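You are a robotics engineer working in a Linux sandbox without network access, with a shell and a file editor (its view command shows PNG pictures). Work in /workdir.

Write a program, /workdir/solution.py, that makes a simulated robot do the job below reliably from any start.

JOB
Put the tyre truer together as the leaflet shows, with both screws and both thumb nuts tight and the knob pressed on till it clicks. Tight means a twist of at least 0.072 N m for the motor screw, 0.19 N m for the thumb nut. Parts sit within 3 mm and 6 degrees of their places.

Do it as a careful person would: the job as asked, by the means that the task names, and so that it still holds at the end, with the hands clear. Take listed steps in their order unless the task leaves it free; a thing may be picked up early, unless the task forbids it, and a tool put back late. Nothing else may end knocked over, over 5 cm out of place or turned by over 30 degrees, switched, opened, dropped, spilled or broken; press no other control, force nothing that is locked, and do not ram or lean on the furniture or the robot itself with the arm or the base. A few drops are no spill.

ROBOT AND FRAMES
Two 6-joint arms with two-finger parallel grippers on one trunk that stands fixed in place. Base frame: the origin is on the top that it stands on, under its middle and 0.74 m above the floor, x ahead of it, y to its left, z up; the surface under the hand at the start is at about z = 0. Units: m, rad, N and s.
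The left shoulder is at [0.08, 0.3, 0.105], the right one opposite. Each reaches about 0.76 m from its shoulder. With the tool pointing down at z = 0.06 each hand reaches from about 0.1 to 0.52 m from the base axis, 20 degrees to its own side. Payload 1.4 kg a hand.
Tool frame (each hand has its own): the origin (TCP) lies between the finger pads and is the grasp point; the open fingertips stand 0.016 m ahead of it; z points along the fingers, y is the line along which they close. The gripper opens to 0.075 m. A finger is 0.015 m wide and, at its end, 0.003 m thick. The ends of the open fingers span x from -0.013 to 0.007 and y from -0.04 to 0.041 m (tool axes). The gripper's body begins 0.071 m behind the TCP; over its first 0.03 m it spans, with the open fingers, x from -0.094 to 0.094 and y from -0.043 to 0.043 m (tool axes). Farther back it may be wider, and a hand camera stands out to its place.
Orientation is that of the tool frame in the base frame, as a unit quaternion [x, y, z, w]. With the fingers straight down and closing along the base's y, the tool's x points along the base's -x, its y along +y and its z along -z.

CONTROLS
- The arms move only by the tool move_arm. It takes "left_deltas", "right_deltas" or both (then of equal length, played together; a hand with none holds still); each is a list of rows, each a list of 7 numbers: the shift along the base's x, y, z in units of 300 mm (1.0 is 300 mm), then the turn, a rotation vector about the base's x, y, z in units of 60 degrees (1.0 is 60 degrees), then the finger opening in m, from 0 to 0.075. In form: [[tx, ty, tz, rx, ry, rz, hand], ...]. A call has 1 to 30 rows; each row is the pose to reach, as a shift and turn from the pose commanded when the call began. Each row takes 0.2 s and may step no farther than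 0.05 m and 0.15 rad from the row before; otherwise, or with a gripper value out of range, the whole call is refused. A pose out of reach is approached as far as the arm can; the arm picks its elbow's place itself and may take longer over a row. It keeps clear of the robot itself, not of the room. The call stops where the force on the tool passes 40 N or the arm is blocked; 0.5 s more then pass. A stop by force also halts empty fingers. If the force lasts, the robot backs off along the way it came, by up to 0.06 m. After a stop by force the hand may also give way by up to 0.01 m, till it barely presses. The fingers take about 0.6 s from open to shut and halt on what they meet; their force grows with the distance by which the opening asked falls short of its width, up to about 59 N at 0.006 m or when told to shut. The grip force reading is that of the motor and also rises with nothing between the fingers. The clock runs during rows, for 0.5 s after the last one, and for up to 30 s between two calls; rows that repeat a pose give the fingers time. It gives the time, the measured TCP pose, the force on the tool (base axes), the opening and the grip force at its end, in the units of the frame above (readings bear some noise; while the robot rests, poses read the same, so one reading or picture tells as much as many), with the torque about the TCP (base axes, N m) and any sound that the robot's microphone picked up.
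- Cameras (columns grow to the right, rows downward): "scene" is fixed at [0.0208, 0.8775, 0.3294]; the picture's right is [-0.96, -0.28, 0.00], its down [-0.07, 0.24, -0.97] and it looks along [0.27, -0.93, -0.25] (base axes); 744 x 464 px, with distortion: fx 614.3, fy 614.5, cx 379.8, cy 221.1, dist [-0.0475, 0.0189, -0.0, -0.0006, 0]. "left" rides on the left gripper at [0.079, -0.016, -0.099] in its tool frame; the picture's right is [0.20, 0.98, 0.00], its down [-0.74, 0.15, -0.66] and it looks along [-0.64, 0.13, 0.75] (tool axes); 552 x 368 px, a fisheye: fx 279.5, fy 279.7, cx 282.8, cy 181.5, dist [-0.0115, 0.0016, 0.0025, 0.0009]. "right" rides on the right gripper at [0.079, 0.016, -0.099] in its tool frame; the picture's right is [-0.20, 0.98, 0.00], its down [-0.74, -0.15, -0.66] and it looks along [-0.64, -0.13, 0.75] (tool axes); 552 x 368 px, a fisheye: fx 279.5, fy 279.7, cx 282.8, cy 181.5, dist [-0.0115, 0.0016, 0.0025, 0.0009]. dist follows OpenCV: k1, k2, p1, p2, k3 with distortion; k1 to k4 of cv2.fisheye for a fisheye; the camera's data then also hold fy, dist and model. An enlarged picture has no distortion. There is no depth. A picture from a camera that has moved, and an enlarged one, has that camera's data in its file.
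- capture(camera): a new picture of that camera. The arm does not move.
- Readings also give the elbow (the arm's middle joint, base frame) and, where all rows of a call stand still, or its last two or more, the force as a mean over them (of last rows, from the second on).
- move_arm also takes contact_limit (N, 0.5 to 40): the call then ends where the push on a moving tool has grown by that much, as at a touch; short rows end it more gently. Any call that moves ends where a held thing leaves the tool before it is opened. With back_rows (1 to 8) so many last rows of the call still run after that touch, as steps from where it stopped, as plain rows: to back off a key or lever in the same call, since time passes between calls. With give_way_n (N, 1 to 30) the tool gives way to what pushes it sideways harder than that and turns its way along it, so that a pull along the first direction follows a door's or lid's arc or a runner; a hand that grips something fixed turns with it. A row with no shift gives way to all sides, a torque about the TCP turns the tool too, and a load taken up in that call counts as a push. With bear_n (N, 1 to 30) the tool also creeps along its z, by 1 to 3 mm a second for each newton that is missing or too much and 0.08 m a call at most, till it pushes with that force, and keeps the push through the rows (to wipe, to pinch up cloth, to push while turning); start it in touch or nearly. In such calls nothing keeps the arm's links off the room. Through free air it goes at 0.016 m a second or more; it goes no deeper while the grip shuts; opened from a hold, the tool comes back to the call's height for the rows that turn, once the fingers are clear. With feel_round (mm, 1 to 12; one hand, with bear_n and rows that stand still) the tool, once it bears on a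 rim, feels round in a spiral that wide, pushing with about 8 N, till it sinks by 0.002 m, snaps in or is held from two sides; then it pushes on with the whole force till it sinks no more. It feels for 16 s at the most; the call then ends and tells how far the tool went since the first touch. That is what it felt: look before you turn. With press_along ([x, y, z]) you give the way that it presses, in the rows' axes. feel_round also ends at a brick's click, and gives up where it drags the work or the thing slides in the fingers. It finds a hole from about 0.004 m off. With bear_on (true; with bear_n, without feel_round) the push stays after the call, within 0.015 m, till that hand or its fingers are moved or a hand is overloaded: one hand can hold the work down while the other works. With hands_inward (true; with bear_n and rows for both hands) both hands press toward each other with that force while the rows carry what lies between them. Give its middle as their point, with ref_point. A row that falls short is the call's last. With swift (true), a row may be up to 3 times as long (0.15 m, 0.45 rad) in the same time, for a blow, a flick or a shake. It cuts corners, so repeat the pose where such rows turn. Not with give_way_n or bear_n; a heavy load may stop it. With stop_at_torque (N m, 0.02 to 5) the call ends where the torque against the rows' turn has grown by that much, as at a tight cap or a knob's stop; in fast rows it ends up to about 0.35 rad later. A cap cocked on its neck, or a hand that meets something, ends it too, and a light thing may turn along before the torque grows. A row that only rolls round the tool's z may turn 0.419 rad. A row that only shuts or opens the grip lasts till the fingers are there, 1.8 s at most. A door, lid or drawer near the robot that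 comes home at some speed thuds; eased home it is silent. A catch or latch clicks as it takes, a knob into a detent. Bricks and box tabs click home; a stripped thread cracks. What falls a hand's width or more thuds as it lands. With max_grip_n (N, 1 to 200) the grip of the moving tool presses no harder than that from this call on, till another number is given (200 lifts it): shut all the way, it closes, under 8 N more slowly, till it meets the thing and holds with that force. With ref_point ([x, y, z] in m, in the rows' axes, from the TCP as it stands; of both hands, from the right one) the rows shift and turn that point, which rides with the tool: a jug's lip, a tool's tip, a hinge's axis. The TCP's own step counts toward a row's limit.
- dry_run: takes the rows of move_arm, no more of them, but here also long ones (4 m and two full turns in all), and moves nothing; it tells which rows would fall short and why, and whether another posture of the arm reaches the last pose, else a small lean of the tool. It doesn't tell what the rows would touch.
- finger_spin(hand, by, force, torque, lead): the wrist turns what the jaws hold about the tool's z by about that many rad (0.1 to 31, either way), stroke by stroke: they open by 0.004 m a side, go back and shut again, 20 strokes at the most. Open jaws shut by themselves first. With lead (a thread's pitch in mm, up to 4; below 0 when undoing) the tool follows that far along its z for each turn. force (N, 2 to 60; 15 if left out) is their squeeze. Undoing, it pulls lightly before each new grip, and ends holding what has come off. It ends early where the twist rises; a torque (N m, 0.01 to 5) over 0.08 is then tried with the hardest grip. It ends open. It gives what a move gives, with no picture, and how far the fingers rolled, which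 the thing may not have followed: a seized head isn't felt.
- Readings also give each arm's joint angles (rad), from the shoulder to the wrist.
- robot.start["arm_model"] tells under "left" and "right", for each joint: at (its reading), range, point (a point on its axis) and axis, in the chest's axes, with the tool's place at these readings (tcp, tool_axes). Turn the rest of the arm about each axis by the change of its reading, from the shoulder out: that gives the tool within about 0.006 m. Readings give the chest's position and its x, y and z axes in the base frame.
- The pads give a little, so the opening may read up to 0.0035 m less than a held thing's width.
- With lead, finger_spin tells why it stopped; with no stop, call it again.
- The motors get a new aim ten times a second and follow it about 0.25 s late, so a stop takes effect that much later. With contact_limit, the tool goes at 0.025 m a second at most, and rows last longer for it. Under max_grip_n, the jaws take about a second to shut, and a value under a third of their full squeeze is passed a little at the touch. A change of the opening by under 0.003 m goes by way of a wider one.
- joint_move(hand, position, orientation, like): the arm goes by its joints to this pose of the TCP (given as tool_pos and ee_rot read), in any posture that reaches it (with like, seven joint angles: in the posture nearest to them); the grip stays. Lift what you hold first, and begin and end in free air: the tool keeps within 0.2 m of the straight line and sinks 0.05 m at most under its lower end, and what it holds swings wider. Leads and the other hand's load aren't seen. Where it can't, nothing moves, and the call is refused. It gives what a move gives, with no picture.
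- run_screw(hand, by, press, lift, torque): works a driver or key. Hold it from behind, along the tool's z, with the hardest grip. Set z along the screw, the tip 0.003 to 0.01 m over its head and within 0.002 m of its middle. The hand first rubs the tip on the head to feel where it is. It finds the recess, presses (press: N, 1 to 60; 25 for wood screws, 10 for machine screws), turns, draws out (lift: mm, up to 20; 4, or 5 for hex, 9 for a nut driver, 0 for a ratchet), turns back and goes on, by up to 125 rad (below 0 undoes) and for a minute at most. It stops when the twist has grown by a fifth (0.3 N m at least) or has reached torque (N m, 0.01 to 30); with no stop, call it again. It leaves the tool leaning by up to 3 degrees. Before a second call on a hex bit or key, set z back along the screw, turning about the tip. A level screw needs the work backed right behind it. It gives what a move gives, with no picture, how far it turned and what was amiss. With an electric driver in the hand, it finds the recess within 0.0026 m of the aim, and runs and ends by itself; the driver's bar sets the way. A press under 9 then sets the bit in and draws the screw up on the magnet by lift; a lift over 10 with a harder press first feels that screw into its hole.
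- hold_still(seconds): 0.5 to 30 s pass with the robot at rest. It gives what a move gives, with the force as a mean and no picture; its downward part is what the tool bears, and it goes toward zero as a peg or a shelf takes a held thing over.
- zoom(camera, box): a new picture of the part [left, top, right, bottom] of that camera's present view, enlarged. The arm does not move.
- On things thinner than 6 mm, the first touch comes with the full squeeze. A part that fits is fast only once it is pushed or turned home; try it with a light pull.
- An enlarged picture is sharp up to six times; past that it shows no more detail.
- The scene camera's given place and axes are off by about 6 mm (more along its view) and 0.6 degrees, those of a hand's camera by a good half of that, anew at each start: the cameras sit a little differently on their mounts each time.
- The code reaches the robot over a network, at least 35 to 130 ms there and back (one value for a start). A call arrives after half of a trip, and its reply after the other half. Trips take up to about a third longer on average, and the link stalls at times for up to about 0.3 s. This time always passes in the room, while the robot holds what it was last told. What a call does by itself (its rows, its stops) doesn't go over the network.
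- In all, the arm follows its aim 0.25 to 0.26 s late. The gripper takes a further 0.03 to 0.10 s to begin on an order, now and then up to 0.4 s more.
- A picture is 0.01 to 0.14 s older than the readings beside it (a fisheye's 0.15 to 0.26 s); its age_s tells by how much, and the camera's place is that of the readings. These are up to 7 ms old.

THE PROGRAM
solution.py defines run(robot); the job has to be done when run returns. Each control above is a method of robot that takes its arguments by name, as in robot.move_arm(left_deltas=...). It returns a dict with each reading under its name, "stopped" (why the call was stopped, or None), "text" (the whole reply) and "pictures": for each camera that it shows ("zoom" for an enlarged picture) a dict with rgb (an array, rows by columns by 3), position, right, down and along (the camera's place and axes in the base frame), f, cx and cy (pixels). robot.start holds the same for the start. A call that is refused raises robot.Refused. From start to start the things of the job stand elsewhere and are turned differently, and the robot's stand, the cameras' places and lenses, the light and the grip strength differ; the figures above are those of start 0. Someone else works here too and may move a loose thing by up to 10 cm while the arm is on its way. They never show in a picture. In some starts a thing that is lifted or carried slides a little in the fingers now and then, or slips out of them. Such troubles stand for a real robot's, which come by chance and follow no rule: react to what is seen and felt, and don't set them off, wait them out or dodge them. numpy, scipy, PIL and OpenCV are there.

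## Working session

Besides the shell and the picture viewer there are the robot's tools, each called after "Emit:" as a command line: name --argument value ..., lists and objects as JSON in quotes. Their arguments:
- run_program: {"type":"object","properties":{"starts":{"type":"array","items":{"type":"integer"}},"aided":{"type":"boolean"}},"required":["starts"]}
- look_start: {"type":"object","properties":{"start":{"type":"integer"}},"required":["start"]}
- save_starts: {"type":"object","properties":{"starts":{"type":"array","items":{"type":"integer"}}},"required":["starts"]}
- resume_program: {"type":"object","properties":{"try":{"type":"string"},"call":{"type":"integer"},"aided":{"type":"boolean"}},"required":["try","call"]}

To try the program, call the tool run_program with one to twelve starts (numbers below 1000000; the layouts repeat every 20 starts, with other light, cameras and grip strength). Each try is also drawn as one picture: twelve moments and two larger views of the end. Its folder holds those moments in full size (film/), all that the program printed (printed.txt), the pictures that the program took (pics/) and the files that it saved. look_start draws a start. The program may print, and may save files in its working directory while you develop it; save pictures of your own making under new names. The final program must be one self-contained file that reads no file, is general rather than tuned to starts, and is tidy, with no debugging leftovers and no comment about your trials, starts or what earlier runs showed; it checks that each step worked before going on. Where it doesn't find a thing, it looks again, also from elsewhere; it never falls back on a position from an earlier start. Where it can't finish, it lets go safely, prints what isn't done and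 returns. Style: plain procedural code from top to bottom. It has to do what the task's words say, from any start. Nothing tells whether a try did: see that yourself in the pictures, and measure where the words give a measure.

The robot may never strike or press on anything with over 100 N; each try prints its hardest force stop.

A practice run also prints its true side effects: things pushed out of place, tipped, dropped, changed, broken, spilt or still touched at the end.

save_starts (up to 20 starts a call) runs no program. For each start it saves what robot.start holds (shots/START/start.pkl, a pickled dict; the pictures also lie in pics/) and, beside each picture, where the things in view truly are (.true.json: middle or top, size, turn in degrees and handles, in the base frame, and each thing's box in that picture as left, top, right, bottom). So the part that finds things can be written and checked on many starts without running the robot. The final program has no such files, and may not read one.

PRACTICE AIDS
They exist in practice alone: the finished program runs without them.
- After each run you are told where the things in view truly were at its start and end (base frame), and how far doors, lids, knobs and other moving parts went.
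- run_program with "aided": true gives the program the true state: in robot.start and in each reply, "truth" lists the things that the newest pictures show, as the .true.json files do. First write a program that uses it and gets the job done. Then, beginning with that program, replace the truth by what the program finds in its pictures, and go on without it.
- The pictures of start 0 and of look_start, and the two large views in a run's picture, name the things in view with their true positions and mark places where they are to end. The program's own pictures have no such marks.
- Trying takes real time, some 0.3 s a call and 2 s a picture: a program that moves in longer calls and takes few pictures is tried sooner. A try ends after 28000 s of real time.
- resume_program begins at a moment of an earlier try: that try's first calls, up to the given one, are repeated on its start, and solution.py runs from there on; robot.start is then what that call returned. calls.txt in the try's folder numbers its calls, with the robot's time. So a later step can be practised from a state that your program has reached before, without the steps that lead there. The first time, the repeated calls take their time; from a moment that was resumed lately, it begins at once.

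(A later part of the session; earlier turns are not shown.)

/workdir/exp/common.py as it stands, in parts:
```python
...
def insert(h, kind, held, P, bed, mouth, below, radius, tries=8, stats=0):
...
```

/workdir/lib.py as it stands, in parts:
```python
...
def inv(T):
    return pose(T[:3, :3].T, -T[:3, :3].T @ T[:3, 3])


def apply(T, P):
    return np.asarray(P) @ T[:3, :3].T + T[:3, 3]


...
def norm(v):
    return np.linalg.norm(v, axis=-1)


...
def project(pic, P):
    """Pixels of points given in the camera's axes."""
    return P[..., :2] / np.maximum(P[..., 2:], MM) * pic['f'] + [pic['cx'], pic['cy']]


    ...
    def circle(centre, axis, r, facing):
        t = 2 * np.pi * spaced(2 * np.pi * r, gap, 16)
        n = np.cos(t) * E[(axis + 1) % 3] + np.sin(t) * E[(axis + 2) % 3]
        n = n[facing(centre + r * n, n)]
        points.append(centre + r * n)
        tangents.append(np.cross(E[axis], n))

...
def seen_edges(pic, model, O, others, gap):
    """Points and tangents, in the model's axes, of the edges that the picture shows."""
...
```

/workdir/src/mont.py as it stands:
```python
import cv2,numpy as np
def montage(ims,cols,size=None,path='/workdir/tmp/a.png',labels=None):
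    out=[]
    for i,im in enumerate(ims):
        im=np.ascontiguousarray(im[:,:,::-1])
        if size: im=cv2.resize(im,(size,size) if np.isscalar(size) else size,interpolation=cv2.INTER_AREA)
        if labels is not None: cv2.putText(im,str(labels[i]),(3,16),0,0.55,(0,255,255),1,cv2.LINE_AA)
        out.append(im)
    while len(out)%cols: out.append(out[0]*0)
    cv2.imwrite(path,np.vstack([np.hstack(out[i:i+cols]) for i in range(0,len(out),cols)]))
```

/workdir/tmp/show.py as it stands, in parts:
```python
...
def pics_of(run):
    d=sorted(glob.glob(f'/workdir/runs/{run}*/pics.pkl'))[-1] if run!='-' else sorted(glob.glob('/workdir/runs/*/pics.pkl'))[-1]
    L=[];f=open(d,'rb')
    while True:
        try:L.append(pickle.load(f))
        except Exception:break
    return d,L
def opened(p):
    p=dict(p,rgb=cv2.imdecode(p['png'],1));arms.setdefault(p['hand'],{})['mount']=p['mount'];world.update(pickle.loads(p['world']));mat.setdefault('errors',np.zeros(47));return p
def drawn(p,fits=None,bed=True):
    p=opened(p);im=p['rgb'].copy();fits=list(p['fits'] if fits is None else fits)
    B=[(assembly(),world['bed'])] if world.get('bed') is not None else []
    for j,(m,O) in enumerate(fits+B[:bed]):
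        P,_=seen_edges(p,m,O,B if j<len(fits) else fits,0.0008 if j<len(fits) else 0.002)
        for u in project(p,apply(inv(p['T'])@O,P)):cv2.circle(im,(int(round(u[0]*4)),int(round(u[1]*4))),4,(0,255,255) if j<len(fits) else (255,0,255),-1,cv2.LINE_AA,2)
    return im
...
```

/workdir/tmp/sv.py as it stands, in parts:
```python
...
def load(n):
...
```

```bash
cd /workdir; tail -n +331 runs/031_start0/log.txt | cut -c1-190; for s in 1 3 4; do echo ==== $s; grep -v -E "^[0-9]+ +(bed|in hand|line up|travel|start|over seat) " runs/031_start$s/log.txt | tail -n +10 | cut -c1-170 ; done | grep -v -E "stroke [1-9] " 
```

```text
1360     at grasp [ 0.35  0.17 -1.21  5.89 -0.68  1.21]
1362   gripped spindle 4.8 59.5
1365       in hand [-0.26 -0.03  0.44 -4.08  3.25 -2.69] 0.67
1374   travel right z 0.13 to [360.47  76.71 116.5 ] t 866.5
1376       in hand [-0.02  0.13  0.09 -4.73 -3.88 -0.16] 0.74
1376       bed [-0.32 -0.58  0.87] 0.77
1380     line up [ 2.41 -1.35  1.15  7.58 -8.26 -9.17]
1383     line up [-0.02 -0.15 -1.1  -8.07  2.68 -3.45]
1387     line up [ 0.04  1.4  -1.72  0.22 -0.09 -0.19]
1390       in hand [-0.05  0.19  0.08 -7.99 -3.2  -0.89] 0.72
1390       bed [ 0.26 -0.02 -0.21] 0.76
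1395       in hand [-0.08  0.18  0.13 -8.19 -5.01  0.38] 0.74
1395       bed [-0.04  0.07  0.95] 0.74
1395     try 0 [ 0.12 -0.22 -5.65  0.98 -0.75 -5.19] F [1.3 1.  0.2]
1399       in hand [-0.12  0.23  0.12 -9.96 -4.36 -0.6 ] 0.66
1399       bed [ 0.09 -0.08 -0.31] 0.74
1399     pushed 0.0 0.44 F [1.  2.1 2.5]
1405       bed [-0.25  0.02 -0.44] 0.74
1405     over seat [-0.06 -0.47  0.18 -1.82 -0.77 -1.6 ] 0.66
1406 CHECKPOINT step5 call 456 t 886.1 pic 106 cpu 33.41
1406 PLAN clamp left 9 0.0 0.3 stage False t 886.1
1411   travel right z 0.1 to [ 250. -420.  170.] t 895.7
1413   travel left z 0.06 to [201.41 160.26  47.85] t 899.1
1416     look clamp [  1.23   0.21  -0.79   6.23 -14.84  -4.4 ] 0.93 True
1419     line up [ 0.77  1.43 -2.68  2.93  2.1   4.05]
1424     look clamp [-0.36  0.15 -0.57 14.12  3.49  3.09] 0.89 True
1424     at grasp [-1.33 -0.18 -0.03 17.32  7.68  4.2 ]
1428     look clamp [    1.15     0.45    -0.93   368.24    97.83 -3116.25] 0.77 True
1428 Traceback (most recent call last):
  File "solution.py", line 1671, in run
    try: main(Counting(robot))
         ~~~~^^^^^^^^^^^^^^^^^
  File "solution.py", line 1680, in main
    do_steps()
    ~~~~~~~~^^
  File "solution.py", line 1642, in do_steps
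    if fit(part, at):
       ~~~^^^^^^^^^^
  File "solution.py", line 1618, in fit
    take(hand, part, GRASPS[kind][i]['width'], G, opening)
    ~~~~^^^^^^^^^^^^^^^^^^^^^^^^^^^^^^^^^^^^^^^^^^^^^^^^^^
  File "solution.py", line 1444, in take
    look_again(hand, part)
    ~~~~~~~~~~^^^^^^^^^^^^
  File "solution.py", line 1419, in look_again
    raise Trouble(f'the {kind} lies otherwise than planned for')
<run_path>.Trouble: the clamp lies otherwise than planned for

1428 END t 909.0 cpu 34.45
==== 1
102 found bed 0.72 [331.32 -72.91   6.  ]
103 found motor 0.73 (array([442.86,  81.48,   6.  ]), -116, 0)
104 found block 0.91 (array([ 219.  , -370.71,    6.  ]), -63, 0)
105 found spindle 0.69 (array([ 436.94, -343.92,    5.43]), 173, 1)
106 found clamp 0.79 (array([ 436.98, -227.36,    6.  ]), -99, 0)
107 found knob 0.89 (array([170.06, -83.76,   6.32]), 5, 2)
107 found nut 0.89 (array([209.37,  -9.94,   6.  ]), 7, 0)
108 found nut 0.84 (array([ 346.41, -346.06,    6.  ]), 0, 0)
108 found screw 0.86 (array([263.2 , 245.73,   6.  ]), 0, 0)
108 found screw 0.84 (array([ 193.59, -187.48,    6.  ]), 0, 0)
111 CHECKPOINT survey call 59 t 79.1 pic 22 cpu 8.75
112 PLAN knob right 0 0.0 0.5 stage False t 79.1
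117     look knob [ -0.28  -0.05   0.73 -18.91 -24.89   1.77] 0.8 True
125     look knob [ 0.05  0.02 -0.27  1.07  6.51 56.35] 0.83 True
125     at grasp [ 0.04  0.28 -0.6  -1.62 11.07 61.49]
128   gripped knob 20.6 54.9
156     try 0 [-0.05 -0.2  -5.6   0.6   0.7  -1.21] F [0.5 0.7 0.6]
159 HEARD snap
162     pushed 0.0 0.35 F [2.8 2.1 3.1]
170 CHECKPOINT step1 call 91 t 112.8 pic 30 cpu 10.61
170 PLAN motor left 1 0.3 0.4 stage [362.63 114.43   6.  ] t 112.8
178     look motor [ 0.24  0.06  0.   -0.    0.    3.42] 0.75 True
186     look motor [-0.21  0.14  0.   -0.    0.    0.16] 0.73 True
186     at grasp [-0.62 -0.08  0.98  0.49 -2.22  2.  ]
188   gripped motor 52.5 55.0
206     set down [-0.22  0.73 -0.96 -4.23  0.5  -3.81] [ 1.8 -1.   2.9]
212     set down [-0.14 -1.37 -1.   -4.17  0.   -3.51] [ 1.8 -0.9  3.9]
217     set down [ 0.   -0.86 -0.93 -3.48  3.36 -5.55] [ 1.4 -1.4  5.1]
218 PLAN motor right 1 1.0 0.2 stage False t 147.9
227     look motor [ 0.14  0.33  0.   -0.   -0.    2.59] 0.8 True
234     look motor [-0.01  0.1   0.   -0.    0.   -0.32] 0.74 True
234     at grasp [-0.92 -0.07 -0.51  0.95  0.93  0.26]
236   gripped motor 52.5 55.1
267     try 0 [ 0.18 -0.46 -3.87  0.99 -1.32  1.88] F [ 1.4  0.1 -0.6]
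271     pushed 0.0 0.77 F [ 1.3 -0.2  1.1]
277 CHECKPOINT step2 call 150 t 191.1 pic 42 cpu 14.38
278 PLAN screw left 4 0.2 2.8 stage False t 191.1
287     look screw [ 0.05  0.55 -0.   -0.    0.   -4.44] 0.47 True
295     look screw [ 0.4   0.09  0.   -0.    0.   19.98] 0.61 True
295     at grasp [ 0.02  1.    0.17  1.05  1.47 19.25]
297   gripped screw 7.8 55.1
330     try 0 [ 0.14  0.19 -3.95 21.37 -2.64  1.72] F [ 0.8 -0.4  2.4]
335     pushed 0.0 6.67 F [ 0.6 -0.3  2.5]
339 strokes right 165.0 lean 0.1 yaw 82.45
366   stroke 0 height 6.2 twist [-0.13  0.04  0.03] F [2.7 1.  2.1] gap 7.5 54.6 t 261.1
581   stroke 10 height 2.57 twist [ 0.2  -0.04  0.03] F [ 2.2 -1.   1.8] gap 7.8 54.9 t 400.0
606   stroke 11 height 2.19 twist [ 0.05 -0.06  0.06] F [-4.  -2.9 -0.1] gap 7.5 55.1 t 413.6
629   stroke 12 height 1.89 twist [0.12 0.01 0.04] F [4.1 0.  3.6] gap 7.5 55.6 t 428.4
651   stroke 13 height 1.57 twist [ 0.04 -0.08  0.14] F [1.8 0.4 3.8] gap 7.5 54.9 t 442.9
670   stroke 14 height 1.27 twist [-0.1   0.05  0.24] F [7.5 3.5 2.8] gap 7.5 55.3 t 456.9
690   stroke 15 height 1.27 twist [0.05 0.03 0.29] F [ 0.4 -2.   3.9] gap 7.2 54.8 t 471.8
710   stroke 16 height 1.29 twist [ 0.04 -0.05  0.25] F [1.7 0.4 3.5] gap 7.2 55.0 t 485.7
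745   stroke 17 height 1.2 twist [-0.1  -0.12  0.21] F [3.  0.7 4.7] gap 7.2 54.9 t 500.0
782   stroke 18 height 1.21 twist [-0.09 -0.14  0.24] F [1.8 0.4 3.6] gap 7.2 54.4 t 514.3
817   stroke 19 height 1.27 twist [-0.03 -0.09  0.25] F [2.3 0.2 4.4] gap 7.2 55.3 t 528.6
852   stroke 20 height 1.21 twist [-0.18 -0.09  0.18] F [1.4 0.4 5.1] gap 7.2 55.2 t 543.2
884   stroke 21 height 1.2 twist [-0.08 -0.16  0.12] F [-3.6 -1.3  1.3] gap 7.5 54.8 t 557.9
914   stroke 22 height 1.24 twist [-0.13 -0.04  0.13] F [1.2 1.3 5.3] gap 7.2 55.1 t 571.8
944   stroke 23 height 1.29 twist [ 0.05 -0.03  0.16] F [1.9 0.3 5.2] gap 7.2 55.2 t 586.5
977   stroke 24 height 1.09 twist [-0.02  0.01  0.24] F [2.4 0.  5.8] gap 7.2 54.7 t 600.8
1013   stroke 25 height 1.16 twist [-0.14 -0.11  0.17] F [2.7 2.1 4.8] gap 7.5 55.3 t 617.8
1016 CHECKPOINT step3 call 322 t 620.7 pic 76 cpu 23.71
1017 PLAN screw right 0 0.0 1.1 stage False t 620.7
1025     look screw [ 0.28 -0.33 -0.   -0.    0.   -6.14] 0.4 True
1025 Traceback (most recent call last):
  File "solution.py", line 1671, in run
    try: main(Counting(robot))
         ~~~~^^^^^^^^^^^^^^^^^
  File "solution.py", line 1680, in main
    do_steps()
    ~~~~~~~~^^
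  File "solution.py", line 1642, in do_steps
    if fit(part, at):
       ~~~^^^^^^^^^^
  File "solution.py", line 1618, in fit
    take(hand, part, GRASPS[kind][i]['width'], G, opening)
    ~~~~^^^^^^^^^^^^^^^^^^^^^^^^^^^^^^^^^^^^^^^^^^^^^^^^^^
  File "solution.py", line 1438, in take
    look_again(hand, part)
    ~~~~~~~~~~^^^^^^^^^^^^
  File "solution.py", line 1416, in look_again
    raise Trouble(f'the {kind} is not where it was')
<run_path>.Trouble: the screw is not where it was

1025 END t 627.3 cpu 24.36
==== 3
101 found bed 0.75 [371.04 -24.93   6.  ]
101 found motor 0.82 (array([289.92, 231.92,   6.  ]), -28, 0)
102 found block 0.78 (array([ 454.38, -383.72,    6.  ]), 68, 0)
103 found spindle 0.71 (array([ 475.89, -254.19,    5.77]), -131, 0)
104 found clamp 0.85 (array([ 262.91, -246.41,    6.  ]), -34, 0)
104 found knob 0.89 (array([213.88, 142.11,   6.  ]), -5, 0)
104 found nut 0.85 (array([496.72, -14.11,   6.  ]), 0, 0)
105 found nut 0.85 (array([ 226.78, -137.49,    6.  ]), 3, 0)
106 found screw 0.68 (array([368.7 , 113.86,   6.  ]), 0, 0)
106 found screw 0.68 (array([513.74, 144.4 ,   6.  ]), 0, 0)
110 CHECKPOINT survey call 59 t 78.9 pic 22 cpu 9.27
110 PLAN knob left 0 0.0 0.6 stage False t 78.9
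116     look knob [ -0.1    0.     0.     0.     0.   -44.79] 0.84 True
124     look knob [ 0.16 -0.13  0.   -0.    0.   47.57] 0.84 True
124     at grasp [ 1.18 -0.16  0.17 -1.04  4.22 52.68]
129     look knob [-0.01  0.15  0.    0.    0.   52.44] 0.85 True
129     at grasp [-0.27  0.    0.43 -0.21 -2.37 14.71]
130   gripped knob 20.8 58.9
160     try 0 [ 0.11 -0.13 -4.76 -0.88 -2.47 -1.75] F [ 1.7 -0.8  1.1]
165     pushed 0.0 1.15 F [ 1.7 -1.2  1.7]
167 HEARD snap
171     pushed 0.01 0.04 F [ 2.6 -2.1  4.1]
178 CHECKPOINT step1 call 98 t 119.3 pic 32 cpu 11.47
178 PLAN motor left 3 0.2 1.6 stage False t 119.3
186     look motor [-0.35  0.53  0.   -0.   -0.    5.8 ] 0.81 True
193     look motor [ 0.08  0.13  0.   -0.   -0.    1.52] 0.75 True
193     at grasp [-0.51 -0.45  0.13  3.15  1.42 -0.41]
196   gripped motor 52.4 58.7
226     try 0 [ 0.1  -1.84  0.69 -9.13 -1.37 -6.71] F [ 3.3 -2.8  1. ]
232     try 1 [-0.53 -0.44 -1.78 -5.37 -3.64  0.23] F [-1.3  1.8 -2. ]
239     try 2 [-0.43 -0.43 -4.83  4.26  6.01 -5.09] F [ 4.3 -4.6  0. ]
243     pushed 0.0 0.64 F [ 7.1 -6.9  4.6]
250 CHECKPOINT step2 call 140 t 169.2 pic 42 cpu 14.31
250 PLAN screw left 4 0.3 2.9 stage False t 169.2
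259     look screw [-0.23  0.32 -0.   -0.   -0.   -6.11] 0.48 True
265     look screw [ 0.05  0.1  -0.   -0.    0.   -0.85] 0.59 True
265     at grasp [ 0.2   1.61 -1.15  0.17 -1.53  6.28]
269     look screw [ -0.15  -0.02   0.    -0.     0.   -17.24] 0.61 True
269     at grasp [ -0.78   0.    -0.7    1.76   1.33 -19.78]
271   gripped screw 7.7 59.1
305     try 0 [  0.5    0.9   -3.88  30.05 -13.81   2.78] F [ 3.1 -1.8  1.2]
310     pushed 0.0 6.75 F [0.  0.9 0.5]
314 strokes right 165.0 lean 0.1 yaw 82.27
345   stroke 0 height 6.16 twist [-0.09  0.05  0.06] F [3.  1.6 1.3] gap 7.7 58.7 t 240.4
548   stroke 10 height 2.62 twist [ 0.03 -0.03  0.04] F [1.8 1.3 1.2] gap 7.7 59.0 t 378.2
569   stroke 11 height 2.27 twist [-0.26  0.07  0.04] F [-6.7 -3.5  0.4] gap 7.7 58.8 t 392.1
592   stroke 12 height 1.84 twist [ 0.1  -0.04  0.05] F [3.3 1.4 2. ] gap 7.4 58.9 t 405.9
615   stroke 13 height 1.56 twist [ 0.08 -0.12  0.24] F [-1.8 -1.5  2.2] gap 7.4 59.1 t 419.7
635   stroke 14 height 1.17 twist [ 0.01 -0.09  0.2 ] F [-1.  -1.6  0.1] gap 7.4 59.0 t 433.4
654   stroke 15 height 1.29 twist [-0.16 -0.11  0.18] F [2.7 1.2 2.9] gap 7.4 59.0 t 447.3
672   stroke 16 height 1.25 twist [ 0.08 -0.09  0.23] F [-4.6 -5.4 -0.2] gap 7.4 59.0 t 461.1
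691   stroke 17 height 1.24 twist [ 0.09 -0.05  0.2 ] F [2.5 1.  3.1] gap 7.4 58.3 t 474.7
710   stroke 18 height 1.32 twist [-0.16 -0.07  0.17] F [1.6 1.1 3.5] gap 7.4 58.8 t 488.6
740   stroke 19 height 1.32 twist [ 0.06 -0.02  0.25] F [3.4 0.1 3.3] gap 7.4 58.8 t 502.5
775   stroke 20 height 1.23 twist [-0.1   0.05  0.28] F [8.9 4.4 3.3] gap 7.4 59.0 t 516.3
809   stroke 21 height 1.15 twist [-0.02 -0.08  0.28] F [1.7 0.4 4.1] gap 7.4 59.2 t 530.0
840   stroke 22 height 1.28 twist [-0.02 -0.12  0.24] F [-7.4 -5.7 -0.5] gap 7.4 58.8 t 543.8
867   stroke 23 height 1.15 twist [0.02 0.12 0.31] F [2.5 0.5 3.1] gap 7.4 59.2 t 557.5
897   stroke 24 height 1.2 twist [ 0.04 -0.07  0.27] F [3.5 1.9 3.8] gap 7.4 58.9 t 571.4
902 CHECKPOINT step3 call 308 t 573.8 pic 76 cpu 23.45
902 PLAN screw left 5 1.0 3.5 stage False t 573.8
912     look screw [ 0.6   0.43  0.   -0.    0.   51.73] 0.76 True
920     look screw [ 0.47  0.11  0.   -0.    0.    0.11] 0.84 True
920     at grasp [ 0.93  1.52 -0.83 -1.79  0.06  1.83]
924     look screw [ 0.07  0.11  0.   -0.    0.    9.58] 0.87 True
924     at grasp [-1.08 -0.   -0.49  4.71 -1.39  8.48]
927   gripped screw 7.7 59.0
957     try 0 [ 1.9   0.22 -2.47 -6.39 -5.71  7.17] F [-1.7  2.1  0. ]
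961     pushed 0.0 7.88 F [0.5 0.7 1. ]
966 strokes right 187.5 lean 0.1 yaw 97.71
1000   stroke 0 height 5.89 twist [-0.05  0.2   0.05] F [8.8 4.6 2.4] gap 7.7 58.4 t 634.8
1222   stroke 10 height 1.54 twist [ 0.02 -0.05  0.08] F [ 0.2 -1.3  2.2] gap 7.7 59.2 t 789.2
1245   stroke 11 height 1.04 twist [-0.05 -0.12  0.18] F [1.9 0.8 1.5] gap 7.4 59.2 t 804.3
1269   stroke 12 height 0.86 twist [-0.17 -0.08  0.24] F [3.1 2.2 2.6] gap 7.4 59.1 t 819.3
1271 CHECKPOINT step4 call 412 t 821.7 pic 98 cpu 29.3
1271 PLAN spindle right 0 0.3 0.3 stage False t 821.7
1277     look spindle [ -2.19   1.92  -0.11 -13.61 -26.31   1.48] 0.63 True
1284     look spindle [-0.13  0.18 -0.18 -6.94 -0.86  4.23] 0.59 True
1284     at grasp [-1.39  1.2  -3.52 -8.05  2.38  4.82]
1288     look spindle [-0.13 -0.14  0.08  0.32  0.71  0.77] 0.62 True
1288     at grasp [-0.38  0.06 -0.4   9.3   4.65 -0.04]
1290   gripped spindle 5.0 58.9
1318     try 0 [ 0.18  0.44 -4.51 -0.67  1.69  5.03] F [0.6 1.  0.2]
1322     pushed 0.0 0.22 F [1.1 1.  0.7]
1329 CHECKPOINT step5 call 450 t 861.9 pic 107 cpu 31.9
1329 PLAN clamp right 32 0.4 1.0 stage False t 861.9
1335     look clamp [-0.1   0.06 -0.   -0.    0.    0.86] 0.89 True
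1343     look clamp [-0.07  0.15 -0.   -0.    0.    1.9 ] 0.94 True
1343     at grasp [-0.42  0.97 -0.32 -0.35 -1.21  7.19]
1345   gripped clamp 24.2 58.8
1370     try 0 [ 0.24  0.42 -5.13  6.82 -4.41 -5.7 ] F [1.3 0.8 0.1]
1376     pushed 0.0 7.23 F [-0.5  1.3  0.1]
1380     pushed 0.01 2.78 F [ 0.   0.3 -0.2]
1385 Traceback (most recent call last):
  File "solution.py", line 1671, in run
    try: main(Counting(robot))
         ~~~~^^^^^^^^^^^^^^^^^
  File "solution.py", line 1680, in main
    do_steps()
    ~~~~~~~~^^
  File "solution.py", line 1642, in do_steps
    if fit(part, at):
       ~~~^^^^^^^^^^
  File "solution.py", line 1632, in fit
    raise Trouble(f'the {kind} is not seated')
<run_path>.Trouble: the clamp is not seated

1385 END t 898.0 cpu 34.77
==== 4
104 found bed 0.68 [ 380.22 -126.74    6.  ]
105 found motor 0.79 (array([462.67,  29.94,   6.  ]), -132, 0)
105 found block 0.81 (array([ 467.34, -472.55,    6.  ]), 71, 0)
106 found spindle 0.74 (array([ 435.42, -270.64,    5.62]), -117, 1)
108 found clamp 0.89 (array([ 235.58, -397.21,    5.63]), -136, 0)
108 found knob 0.91 (array([379.85,  43.21,   6.  ]), 13, 0)
108 found nut 0.75 (array([377.77,  -4.78,   6.  ]), -7, 0)
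108 found nut 0.74 (array([ 356.73, -263.03,    6.  ]), -8, 0)
109 found screw 0.8 (array([249.23,  57.11,   6.  ]), 0, 0)
109 found screw 0.75 (array([348.03,  47.29,   6.  ]), 0, 0)
112 CHECKPOINT survey call 59 t 81.2 pic 22 cpu 9.84
112 PLAN knob right 0 0.5 0.6 stage False t 81.2
121     look knob [-0.5   0.38  0.   -0.    0.   47.09] 0.85 True
129     look knob [  0.51  -0.41   0.     0.     0.   -22.63] 0.88 True
129     at grasp [  0.28  -0.84  -2.6   -2.5    0.57 -23.81]
133     look knob [-0.22  0.03  0.    0.   -0.    7.44] 0.75 True
133     at grasp [-0.87 -0.99 -2.63 -3.28  6.96 23.55]
138     look knob [  0.08  -0.08   0.     0.     0.   -43.65] 0.88 True
138     at grasp [  0.51   0.56   0.3    1.62  -1.38 -41.47]
140   gripped knob 20.5 54.6
173     try 0 [ 0.06  0.03 -6.12  0.22 -2.52  0.56] F [1.8 1.  0.3]
178     pushed 0.0 0.94 F [-2.3 -0.4  2.9]
179 HEARD snap
182     pushed 0.01 0.19 F [4.9 3.2 3.1]
189 CHECKPOINT step1 call 102 t 131.8 pic 33 cpu 12.31
189 PLAN motor left 1 1.0 0.5 stage [280.07 -57.3    6.  ] t 131.8
197     look motor [ 0.41 -0.5   0.    0.    0.    3.03] 0.87 True
205     look motor [-0.24  0.13  0.    0.    0.    0.81] 0.86 True
205     at grasp [ 0.11 -0.42  1.26 -1.16 -3.95 -0.97]
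207   gripped motor 52.5 55.4
225     set down [-0.35 -0.88 -0.63 -2.37 -0.08 -3.7 ] [ 2.3 -3.   4.9]
226 PLAN motor right 0 0.1 0.1 stage False t 161.5
234     look motor [ 0.1  -0.14  0.   -0.   -0.    0.3 ] 0.9 True
241     look motor [-0.16  0.05  0.   -0.    0.    2.16] 0.84 True
241     at grasp [ 0.88 -0.03  0.3  -5.1   5.23  1.71]
243   gripped motor 52.5 54.8
271     try 0 [ 1.86 -0.44  1.16  4.4  -4.79 -1.68] F [7.5 2.3 5.4]
277     try 1 [-0.43  0.4  -5.21  3.16 -2.14 -0.06] F [1.4 0.  0.7]
282     pushed 0.0 0.91 F [1.3 0.2 1.4]
289 CHECKPOINT step2 call 160 t 205.2 pic 46 cpu 16.23
289 PLAN screw right 0 0.2 1.2 stage False t 205.2
294     look screw [ 0.34  0.39  0.    0.   -0.    0.18] 0.53 True
300     look screw [ 1.   -0.47  0.    0.   -0.    9.89] 0.9 True
300     at grasp [ 0.12 -0.88 -0.53  0.06  0.68  9.11]
302   gripped screw 7.7 54.8
332     try 0 [  1.26   0.64   1.6    3.93 -11.47  -1.41] F [1.  0.2 3.8]
339     try 1 [  1.07  -0.48  -4.95 -16.37 -45.92   2.62] F [-1.1 -1.1  1.3]
345     pushed 0.0 5.65 F [ 0.4 -0.3  2.1]
348 strokes right 172.5 lean 0.1 yaw 82.45
374   stroke 0 height 6.12 twist [-0.2   0.05  0.07] F [2.4 0.8 2.2] gap 7.7 55.2 t 260.5
583   stroke 10 height 2.31 twist [-0.12  0.    0.1 ] F [ 1.8 -0.2  2.5] gap 7.7 54.6 t 401.9
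610   stroke 11 height 2.02 twist [0.01 0.01 0.09] F [-0.7 -1.7  1.4] gap 7.7 54.8 t 416.1
633   stroke 12 height 1.69 twist [0.07 0.02 0.18] F [ 1.7 -1.1  2.8] gap 7.4 55.4 t 430.4
653   stroke 13 height 1.28 twist [ 0.1  -0.08  0.11] F [ 2.2 -0.2  3.6] gap 7.4 54.3 t 444.4
674   stroke 14 height 1.3 twist [-0.03 -0.03  0.14] F [3.1 0.1 3.1] gap 7.4 54.9 t 458.7
695   stroke 15 height 1.18 twist [-0.03  0.06  0.12] F [2.  1.4 4.3] gap 7.0 55.2 t 473.1
720   stroke 16 height 1.22 twist [ 0.03 -0.06  0.18] F [1.5 0.5 4.6] gap 7.4 54.6 t 487.3
754   stroke 17 height 1.27 twist [-0.01 -0.1   0.16] F [1.8 1.3 4. ] gap 7.4 54.6 t 501.3
788   stroke 18 height 1.31 twist [ 0.01 -0.04  0.19] F [1.8 0.  3.2] gap 7.4 55.0 t 515.6
825   stroke 19 height 1.24 twist [-0.11 -0.03  0.21] F [1.9 1.2 3.4] gap 7.4 54.5 t 530.0
859   stroke 20 height 1.24 twist [0.05 0.14 0.2 ] F [ 2.3 -0.6  4.5] gap 7.4 55.2 t 544.1
889   stroke 21 height 1.19 twist [0.08 0.06 0.26] F [ 0.2 -1.1  4. ] gap 7.4 55.1 t 558.3
919   stroke 22 height 1.28 twist [0.03 0.05 0.26] F [-2.3 -2.1  2.4] gap 7.4 54.8 t 572.5
948   stroke 23 height 1.26 twist [-0.11 -0.07  0.27] F [1.3 0.  5.3] gap 7.4 55.0 t 586.8
979   stroke 24 height 1.16 twist [ 0.01 -0.04  0.29] F [ 0.3 -0.7  4.6] gap 7.4 55.5 t 601.0
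1010   stroke 25 height 1.22 twist [-0.08  0.04  0.28] F [-5.4 -2.6  2.5] gap 7.4 55.3 t 615.7
1043   stroke 26 height 1.16 twist [-0.1   0.01  0.3 ] F [-1.8 -2.   3.5] gap 7.4 55.0 t 629.9
1075   stroke 27 height 1.06 twist [-0.08  0.05  0.22] F [-0.5 -0.7  5. ] gap 7.4 55.2 t 644.2
1078 CHECKPOINT step3 call 341 t 646.5 pic 83 cpu 26.06
1078 PLAN screw right 0 0.4 1.2 stage False t 646.5
1085     look screw [ 0.17 -0.23  0.   -0.   -0.    0.09] 0.91 True
1092     look screw [ 0.35 -0.01  0.   -0.   -0.   -0.74] 0.91 True
1092     at grasp [-0.15 -0.14 -1.82  0.53  2.24 -2.86]
1096     look screw [ 0.09  0.22  0.   -0.   -0.   -2.33] 0.91 True
1096     at grasp [0.21 0.26 0.9  3.11 0.13 2.15]
1097   gripped screw 7.7 55.2
1124     try 0 [ 0.01 -0.22 -4.82  3.65  8.7  -2.73] F [-1.3 -0.3  3.3]
1128     pushed 0.0 5.91 F [-0.5 -0.2  2.1]
1132 strokes right 195.0 lean 0.1 yaw 97.47
1156   stroke 0 height 5.99 twist [-0.02  0.06  0.02] F [ 2.7 -0.7  3.6] gap 7.7 55.1 t 709.5
1384   stroke 10 height 1.62 twist [ 0.   -0.06  0.07] F [3.1 0.4 1.8] gap 7.7 54.4 t 863.6
1409   stroke 11 height 1.19 twist [-0.03 -0.06  0.1 ] F [3.8 1.3 3.3] gap 7.4 54.8 t 879.1
1433   stroke 12 height 0.95 twist [ 0.71 -0.62  0.79] F [-4.3  0.4  3.3] gap 6.7 54.9 t 894.9
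1441 Traceback (most recent call last):
  File "solution.py", line 1671, in run
    try: main(Counting(robot))
         ~~~~^^^^^^^^^^^^^^^^^
  File "solution.py", line 1680, in main
    do_steps()
    ~~~~~~~~^^
  File "solution.py", line 1642, in do_steps
    if fit(part, at):
       ~~~^^^^^^^^^^
  File "solution.py", line 1626, in fit
    tighten(part, at)
    ~~~~~~~^^^^^^^^^^
  File "solution.py", line 1583, in tighten
    O, share = height_over_seat(hand, kind, at, height - 0.0015, height + 0.001)
               ~~~~~~~~~~~~~~~~^^^^^^^^^^^^^^^^^^^^^^^^^^^^^^^^^^^^^^^^^^^^^^^^^
  File "solution.py", line 1545, in height_over_seat
    follow_bed(pics, [(MODEL[kind], shifted(world['bed'] @ at, UP * (low + high) / 2))], 2)
    ~~~~~~~~~~^^^^^^^^^^^^^^^^^^^^^^^^^^^^^^^^^^^^^^^^^^^^^^^^^^^^^^^^^^^^^^^^^^^^^^^^^^^^^
  File "solution.py", line 1400, in follow_bed
    raise Trouble('the bed is not where it was')
<run_path>.Trouble: the bed is not where it was

1441 END t 903.5 cpu 32.45
```

```bash
cd /workdir; tail -32 runs/031_start3/log.txt | head -22 | cut -c1-150; python tmp/show.py 031_start3 '[-6,-3,-2,-1]'
```

```text
1355       in hand [ -0.07   0.36   0.01 -15.62   1.79  -3.35] 0.83
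1355       bed [ 0.12  0.03 -1.86] 0.71
1359     line up [ 0.14  1.63  1.48  7.02 -4.26 -6.83]
1362     line up [ 0.76 -0.31 -0.02  3.52 -6.41 -1.22]
1365       in hand [-0.18  0.05  0.15  2.11 -4.19 -0.68] 0.91
1365       bed [-0.05 -0.13  0.44] 0.69
1370       in hand [-0.09  0.11  0.06 -2.15 -0.94  0.59] 0.88
1370       bed [ 0.11  0.01 -0.22] 0.69
1370     try 0 [ 0.24  0.42 -5.13  6.82 -4.41 -5.7 ] F [1.3 0.8 0.1]
1376       in hand [ -0.37   0.06  -0.13   2.19 -23.36  -1.34] 0.93
1376       bed [ 0.05 -0.04 -0.09] 0.7
1376     pushed 0.0 7.23 F [-0.5  1.3  0.1]
1380       in hand [ -0.47   0.03  -0.08   1.71 -22.63  -0.41] 0.91
1380       bed [0.   0.06 0.29] 0.69
1380     pushed 0.01 2.78 F [ 0.   0.3 -0.2]
1385       bed [-0.13 -0.03 -0.06] 0.65
1385     over seat [ -0.22   0.04   1.6  -11.74  13.28  -2.86] 0.91
1385 Traceback (most recent call last):
  File "solution.py", line 1671, in run
    try: main(Counting(robot))
         ~~~~^^^^^^^^^^^^^^^^^
  File "solution.py", line 1680, in main
/workdir/runs/031_start3/pics.pkl 116
```

View /workdir/tmp/a.png

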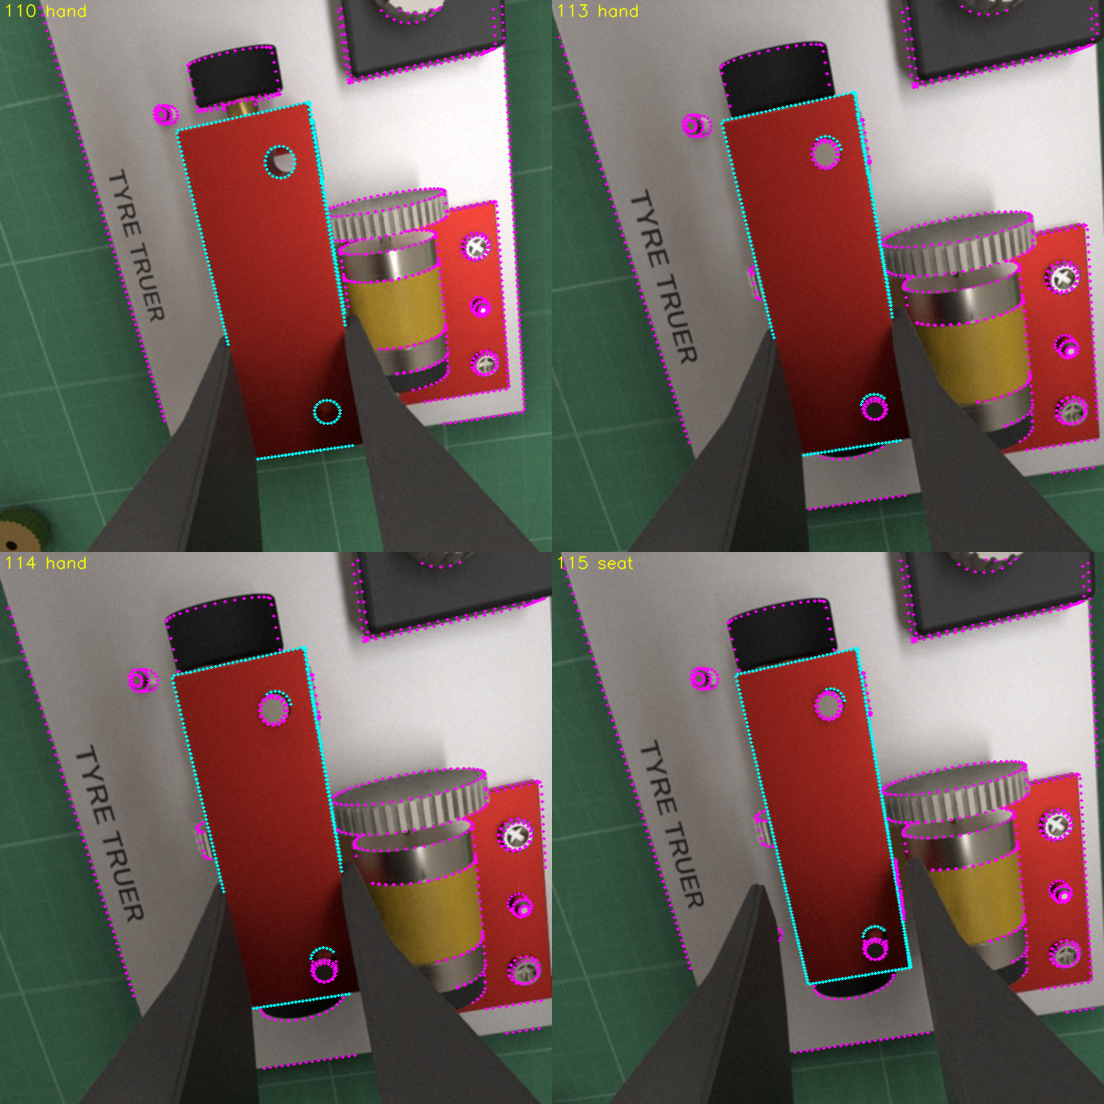

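```bash
cd /workdir; grep -E "bed " runs/031_start4/log.txt | awk '{ if ($0 ~ /share/) print; else {gsub(/[\[\]]/," "); if ($3>0.6||$3<-0.6||$4>0.6||$4<-0.6||$5>6||$5<-6) print}}'; tail -42 runs/031_start4/log.txt | head -24 | cut -c1-150; python - <<'E'
import sys;sys.path.insert(0,'tmp')
from show import *
_,A=pics_of('031_start4');_,B=pics_of('031_start1');_,C=pics_of('031_start3')
I=[A[-3],A[-1],B[-1],B[42],C[42],C[43]]
montage([drawn(p) for p in I],3,size=500,labels=[p['tag'] for p in I])
E
```

```text
104 found bed 0.68   380.22 -126.74    6.   
156       bed   0.43  0.74 13.96  0.72
1441 bed share 0.15
    raise Trouble('the bed is not where it was')
<run_path>.Trouble: the bed is not where it was
1331   stroke 8 height 2.55 twist [ 0.03 -0.03  0.1 ] F [1.7 1.2 1.3] gap 7.7 55.4 t 832.9
1345       bed [-0.37 -0.3   1.44] 0.77
1345     over seat [-0.04 -0.31  2.07  0.    0.    0.  ] 0.92
1345     start [-1.21 -0.64 -0.84 -2.26  6.76  3.42] lead [-6.63 -0.41 -2.81]
1358   stroke 9 height 2.07 twist [-0.02  0.06  0.07] F [4.1 0.8 3. ] gap 7.7 54.8 t 848.1
1370       bed [0.23 0.09 0.13] 0.78
1370     over seat [-0.04 -0.29  1.62  0.    0.    0.  ] 0.91
1370     start [-1.41 -0.43 -0.85 -2.25  4.77 -1.25] lead [-7.33 -0.63 -3.24]
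1384   stroke 10 height 1.62 twist [ 0.   -0.06  0.07] F [3.1 0.4 1.8] gap 7.7 54.4 t 863.6
1398       bed [-0.03 -0.08  0.75] 0.79
1398     over seat [-0.07 -0.29  1.19  0.    0.    0.  ] 0.92
1398     start [-1.33 -0.56 -0.87 -3.96  4.61  0.43] lead [-8.   -0.91 -3.67]
1409   stroke 11 height 1.19 twist [-0.03 -0.06  0.1 ] F [3.8 1.3 3.3] gap 7.4 54.8 t 879.1
1421       bed [-0.09 -0.02 -2.69] 0.8
1421     over seat [-0.04 -0.27  0.95  0.   -0.    0.  ] 0.94
1421     start [-1.3   1.22 -0.72  5.12  3.78 -3.94] lead [-8.65 -0.3  -4.03]
1433   stroke 12 height 0.95 twist [ 0.71 -0.62  0.79] F [-4.3  0.4  3.3] gap 6.7 54.9 t 894.9
1441 bed share 0.15
1441 Traceback (most recent call last):
  File "solution.py", line 1671, in run
    try: main(Counting(robot))
         ~~~~^^^^^^^^^^^^^^^^^
  File "solution.py", line 1680, in main
    do_steps()
```

View /workdir/tmp/a.png

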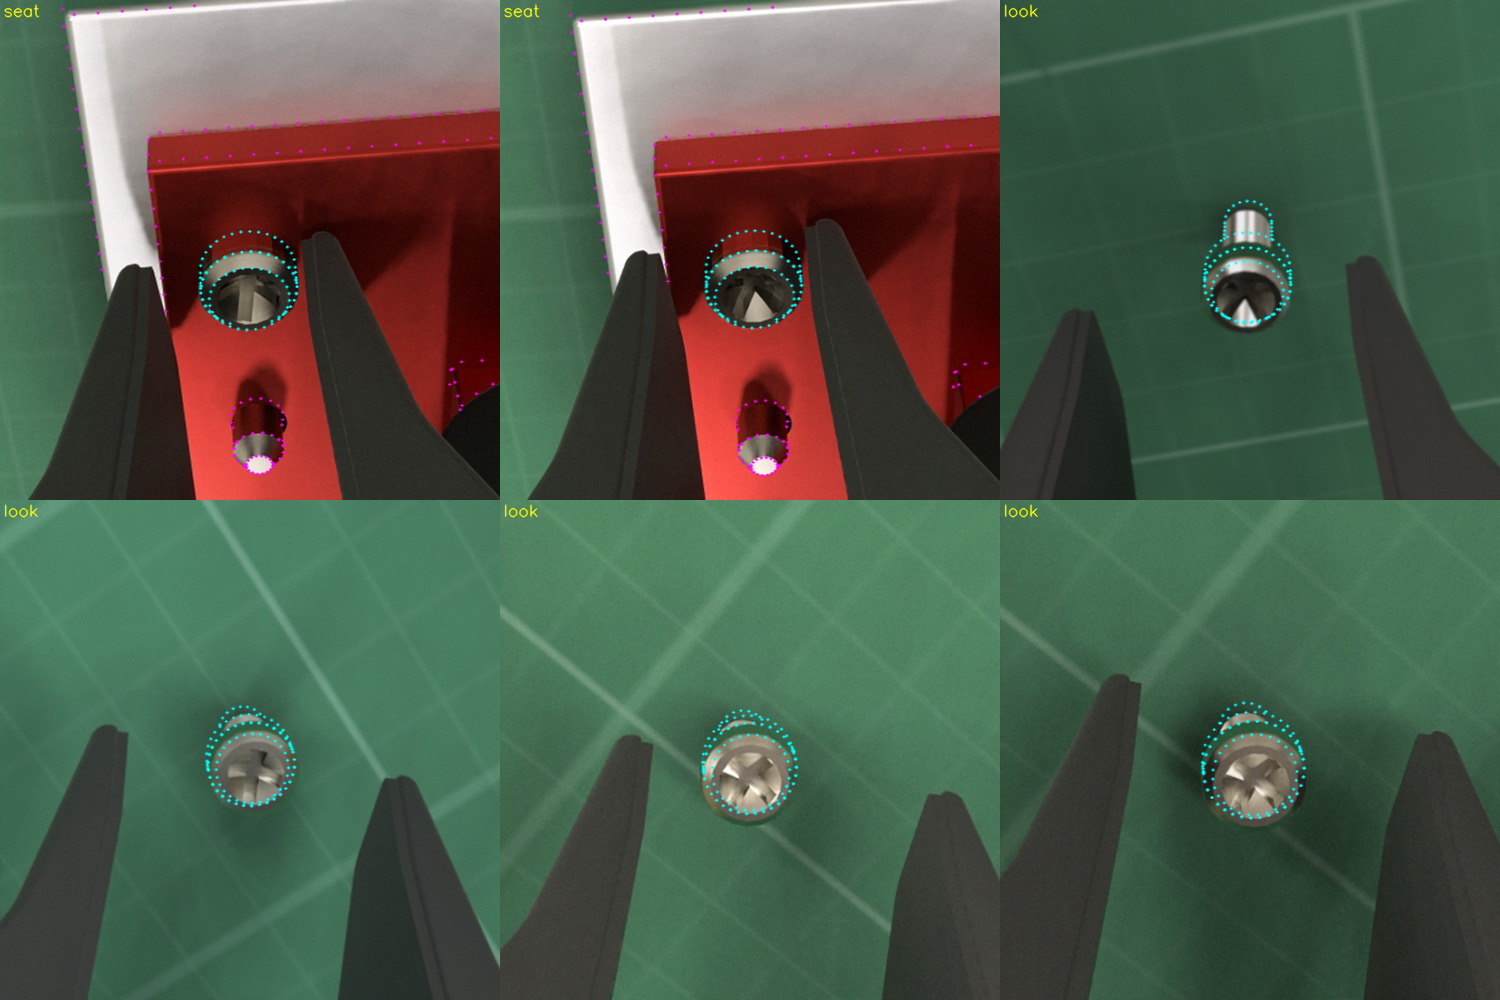

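```bash
cd /workdir; python - <<'E'
import json,glob
seen={}
for f in sorted(glob.glob('shots/*/*.true.json')+glob.glob('shots/*/pics/*.true.json')):
    d=json.load(open(f))
    L=d if isinstance(d,list) else d.get('things',d)
    for t in L:
        n=t.get('name')
        seen.setdefault(n,[]).append(t)
for n,v in seen.items(): print(n,len(v),v[0])
E
cat src/dimfit.py | head -60
```

```text
truer motor 60 {'name': 'truer motor', 'centre': [0.389, 0.254, 0.027], 'size': [0.073, 0.053, 0.043], 'yaw': 161.0, 'tilt': 0, 'foot_top_z': [0.006, 0.049], 'box': [178, 9, 273, 141]}
wheel spindle 60 {'name': 'wheel spindle', 'centre': [0.475, -0.292, 0.021], 'size': [0.094, 0.031, 0.031], 'yaw': -177.0, 'tilt': 0, 'foot_top_z': [0.006, 0.037]}
spindle clamp 60 {'name': 'spindle clamp', 'centre': [0.195, 0.158, 0.013], 'size': [0.07, 0.025, 0.019], 'yaw': 172.0, 'tilt': 7, 'foot_top_z': [0.0, 0.027]}
abrasive block 60 {'name': 'abrasive block', 'centre': [0.274, -0.212, 0.025], 'size': [0.108, 0.023, 0.038], 'yaw': -9.0, 'tilt': 0, 'foot_top_z': [0.006, 0.044]}
motor screw 105 {'name': 'motor screw', 'centre': [0.464, 0.151, 0.014], 'size': [0.009, 0.009, 0.015], 'yaw': 57.0, 'tilt': 0, 'foot_top_z': [0.006, 0.021], 'box': [110, 135, 122, 149]}
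thumb nut 120 {'name': 'thumb nut', 'centre': [0.357, -0.308, 0.013], 'size': [0.025, 0.025, 0.014], 'yaw': -19.0, 'tilt': 0, 'foot_top_z': [0.006, 0.02]}
speed knob 60 {'name': 'speed knob', 'centre': [0.255, 0.203, 0.014], 'size': [0.022, 0.022, 0.016], 'yaw': -146.0, 'tilt': 0, 'foot_top_z': [0.006, 0.022], 'box': [132, -127, 196, -80]}
stubby screwdriver 60 {'name': 'stubby screwdriver', 'centre': [0.389, 0.371, 0.054], 'size': [0.095, 0.036, 0.033], 'yaw': 76.0, 'tilt': 87, 'foot_top_z': [0.005, 0.103], 'handles': [[0.388, 0.369, 0.08]], 'box': [362, 95, 432, 172]}
truer bed 60 {'name': 'truer bed', 'centre': [0.378, 0.075, 0.043], 'size': [0.164, 0.132, 0.074], 'yaw': -90.0, 'tilt': 0, 'foot_top_z': [0.006, 0.08], 'box': [-32, -67, 162, 153]}
truer work board 60 {'name': 'truer work board', 'centre': [0.37, 0.075, 0.02], 'size': [0.86, 0.33, 0.04], 'yaw': -90.0, 'tilt': 0, 'foot_top_z': [0.0, 0.04], 'box': [-33, -69, 595, 198]}
truer leaflet 60 {'name': 'truer leaflet', 'centre': [0.645, 0.058, 0.133], 'size': [0.42, 0.193, 0.265], 'yaw': -91.0, 'tilt': 0, 'foot_top_z': [0.0, 0.265], 'box': [-33, 167, 252, 460]}
red tape gun 3 {'name': 'red tape gun', 'centre': [0.199, 0.692, 0.029], 'size': [0.307, 0.125, 0.058], 'yaw': 2.0, 'tilt': 0, 'foot_top_z': [0.0, 0.058], 'handles': [[0.106, 0.671, 0.029]], 'box': [544, 65, 598, 169]}
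from edge import *
from mont import *
import pickle
def dimfit(pics,build,par,O,fixed=(),reaches=(14,10,7,5,4,3,3,2.5,2.5),cam_sig=(0.0003,0.001),free=(0,1,5),skip=('x',),gap=0.0015):
    names=[k for k in par if k not in fixed];par=dict(par)
    keys=sorted({tuple(p['T'].ravel()) for p in pics});ci=[keys.index(tuple(p['T'].ravel())) for p in pics]
    cd=np.zeros((len(keys),6));n=len(names);par0=dict(par)
    for reach in reaches:
        N=n+6+6*len(keys);H=np.zeros((N,N));g=np.zeros(N);E=[]
        model=build(**par);pert=[build(**{**par,k:par[k]+1e-3}) for k in names]
        for p,c in zip(pics,ci):
            C=nudge(p['T'],cd[c]);M=inv(C)@O;eye=inv(M)[:3,3]
            P,Tn,F,idx=all_edges(model,eye,gap)
            Pc=apply(M,P);uv,nr=image_normals(p,Pc,Tn@M[:3,:3].T)
            ok=F&~hidden(model,eye,P)&(uv>5).all(1)&(uv<np.array(p['rgb'].shape[1::-1])-5).all(1)&np.array([model[i]['look'] not in skip for i in idx])
            if 'block' in p: ok&=sample(p['block'],uv[None])[0]==0
            if ok.sum()<5:continue
            uv,nr=uv[ok],nr[ok];e,st=find_edges(p,uv,nr,reach)
            Jm=np.zeros((ok.sum(),N))
            for j,m in enumerate(pert):
                Q=all_edges(m,eye,gap)[0]
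                if len(Q)==len(P):Jm[:,j]=((project(p,apply(M,Q[ok]))-uv)*nr).sum(1)/1e-3
            for j in range(6):
                d=np.eye(6)[j]*1e-6
                Jm[:,n+j]=((project(p,apply(inv(C)@nudge(O,d),P[ok]))-uv)*nr).sum(1)/1e-6
                Jm[:,n+6+6*c+j]=((project(p,apply(inv(nudge(C,d))@O,P[ok]))-uv)*nr).sum(1)/1e-6
            w=np.clip((st-0.02)/0.1,0,1)/(1+(e/(0.35*reach))**2)**2/1.5**2
            H+=Jm.T@(Jm*w[:,None]);g+=Jm.T@(w*e);E.append(e[st>0.05])
        pr=np.r_[np.full(n,1/1.5**2),[1 if j in free else 1e14 for j in range(6)],np.tile(np.repeat(1/np.array(cam_sig)**2,3),len(keys))]
        cur=np.r_[[par[k]-par0[k] for k in names],np.zeros(6),cd.ravel()]
        d=np.linalg.solve(H+np.diag(pr),g-pr*cur)
        for k,x in zip(names,d):par[k]+=x
        O=nudge(O,d[n:n+6]);cd+=d[n+6:].reshape(-1,6)
    sd=np.sqrt(np.diag(np.linalg.inv(H+np.diag(pr))));E=np.concatenate(E)
    print(' '.join(f'{k}={par[k]:.2f}({s:.2f})' for k,s in zip(names,sd)))
    print('O',O[:3,3],np.degrees(rotvec(O[:3,:3])),'mad',np.median(abs(E)),'cams',(cd.std(0)*1000).round(2))
    return par,O,[nudge(p['T'],cd[c]) for p,c in zip(pics,ci)]
```

```bash
cd /workdir; python - <<'E'
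import sys;sys.path.insert(0,'tmp')
from show import *
ims=[];lab=[]
for r in ('031_start0','031_start1','031_start3','031_start4'):
    _,A=pics_of(r)
    S=[p for p in A if p['fits'] and len(p['fits'][0][0])==3 and p['fits'][0][0][0]['kind']=='rod' and p['fits'][0][0][0]['r'][0]<0.003]
    for p in [q for q in S if q['tag']=='look'][1:2]+[q for q in S if q['tag']=='hand'][1:2]+[q for q in S if q['tag']=='seat'][0:1]:
        q=opened(p);c=project(q,apply(inv(q['T'])@p['fits'][0][1],[0,0,0.009]));s=q['f']/norm(apply(inv(q['T'])@p['fits'][0][1],[0,0,0.009]))*0.0095
        k=375/(2*s);M=np.array([[k,0,187-k*c[0]],[0,k,187-k*c[1]]]);im=cv2.warpAffine(q['rgb'],M,(375,375),flags=cv2.INTER_CUBIC)
        P,_=seen_edges(q,*p['fits'][0],[],0.0012)
        for u in project(q,apply(inv(q['T'])@p['fits'][0][1],P)):cv2.circle(im,tuple(int(round(x)) for x in M@np.r_[u,1]),1,(0,255,255),-1)
        ims.append(im);lab.append(p['tag'])
montage(ims,4,size=375,labels=lab)
E
```

```text
(no output)
```

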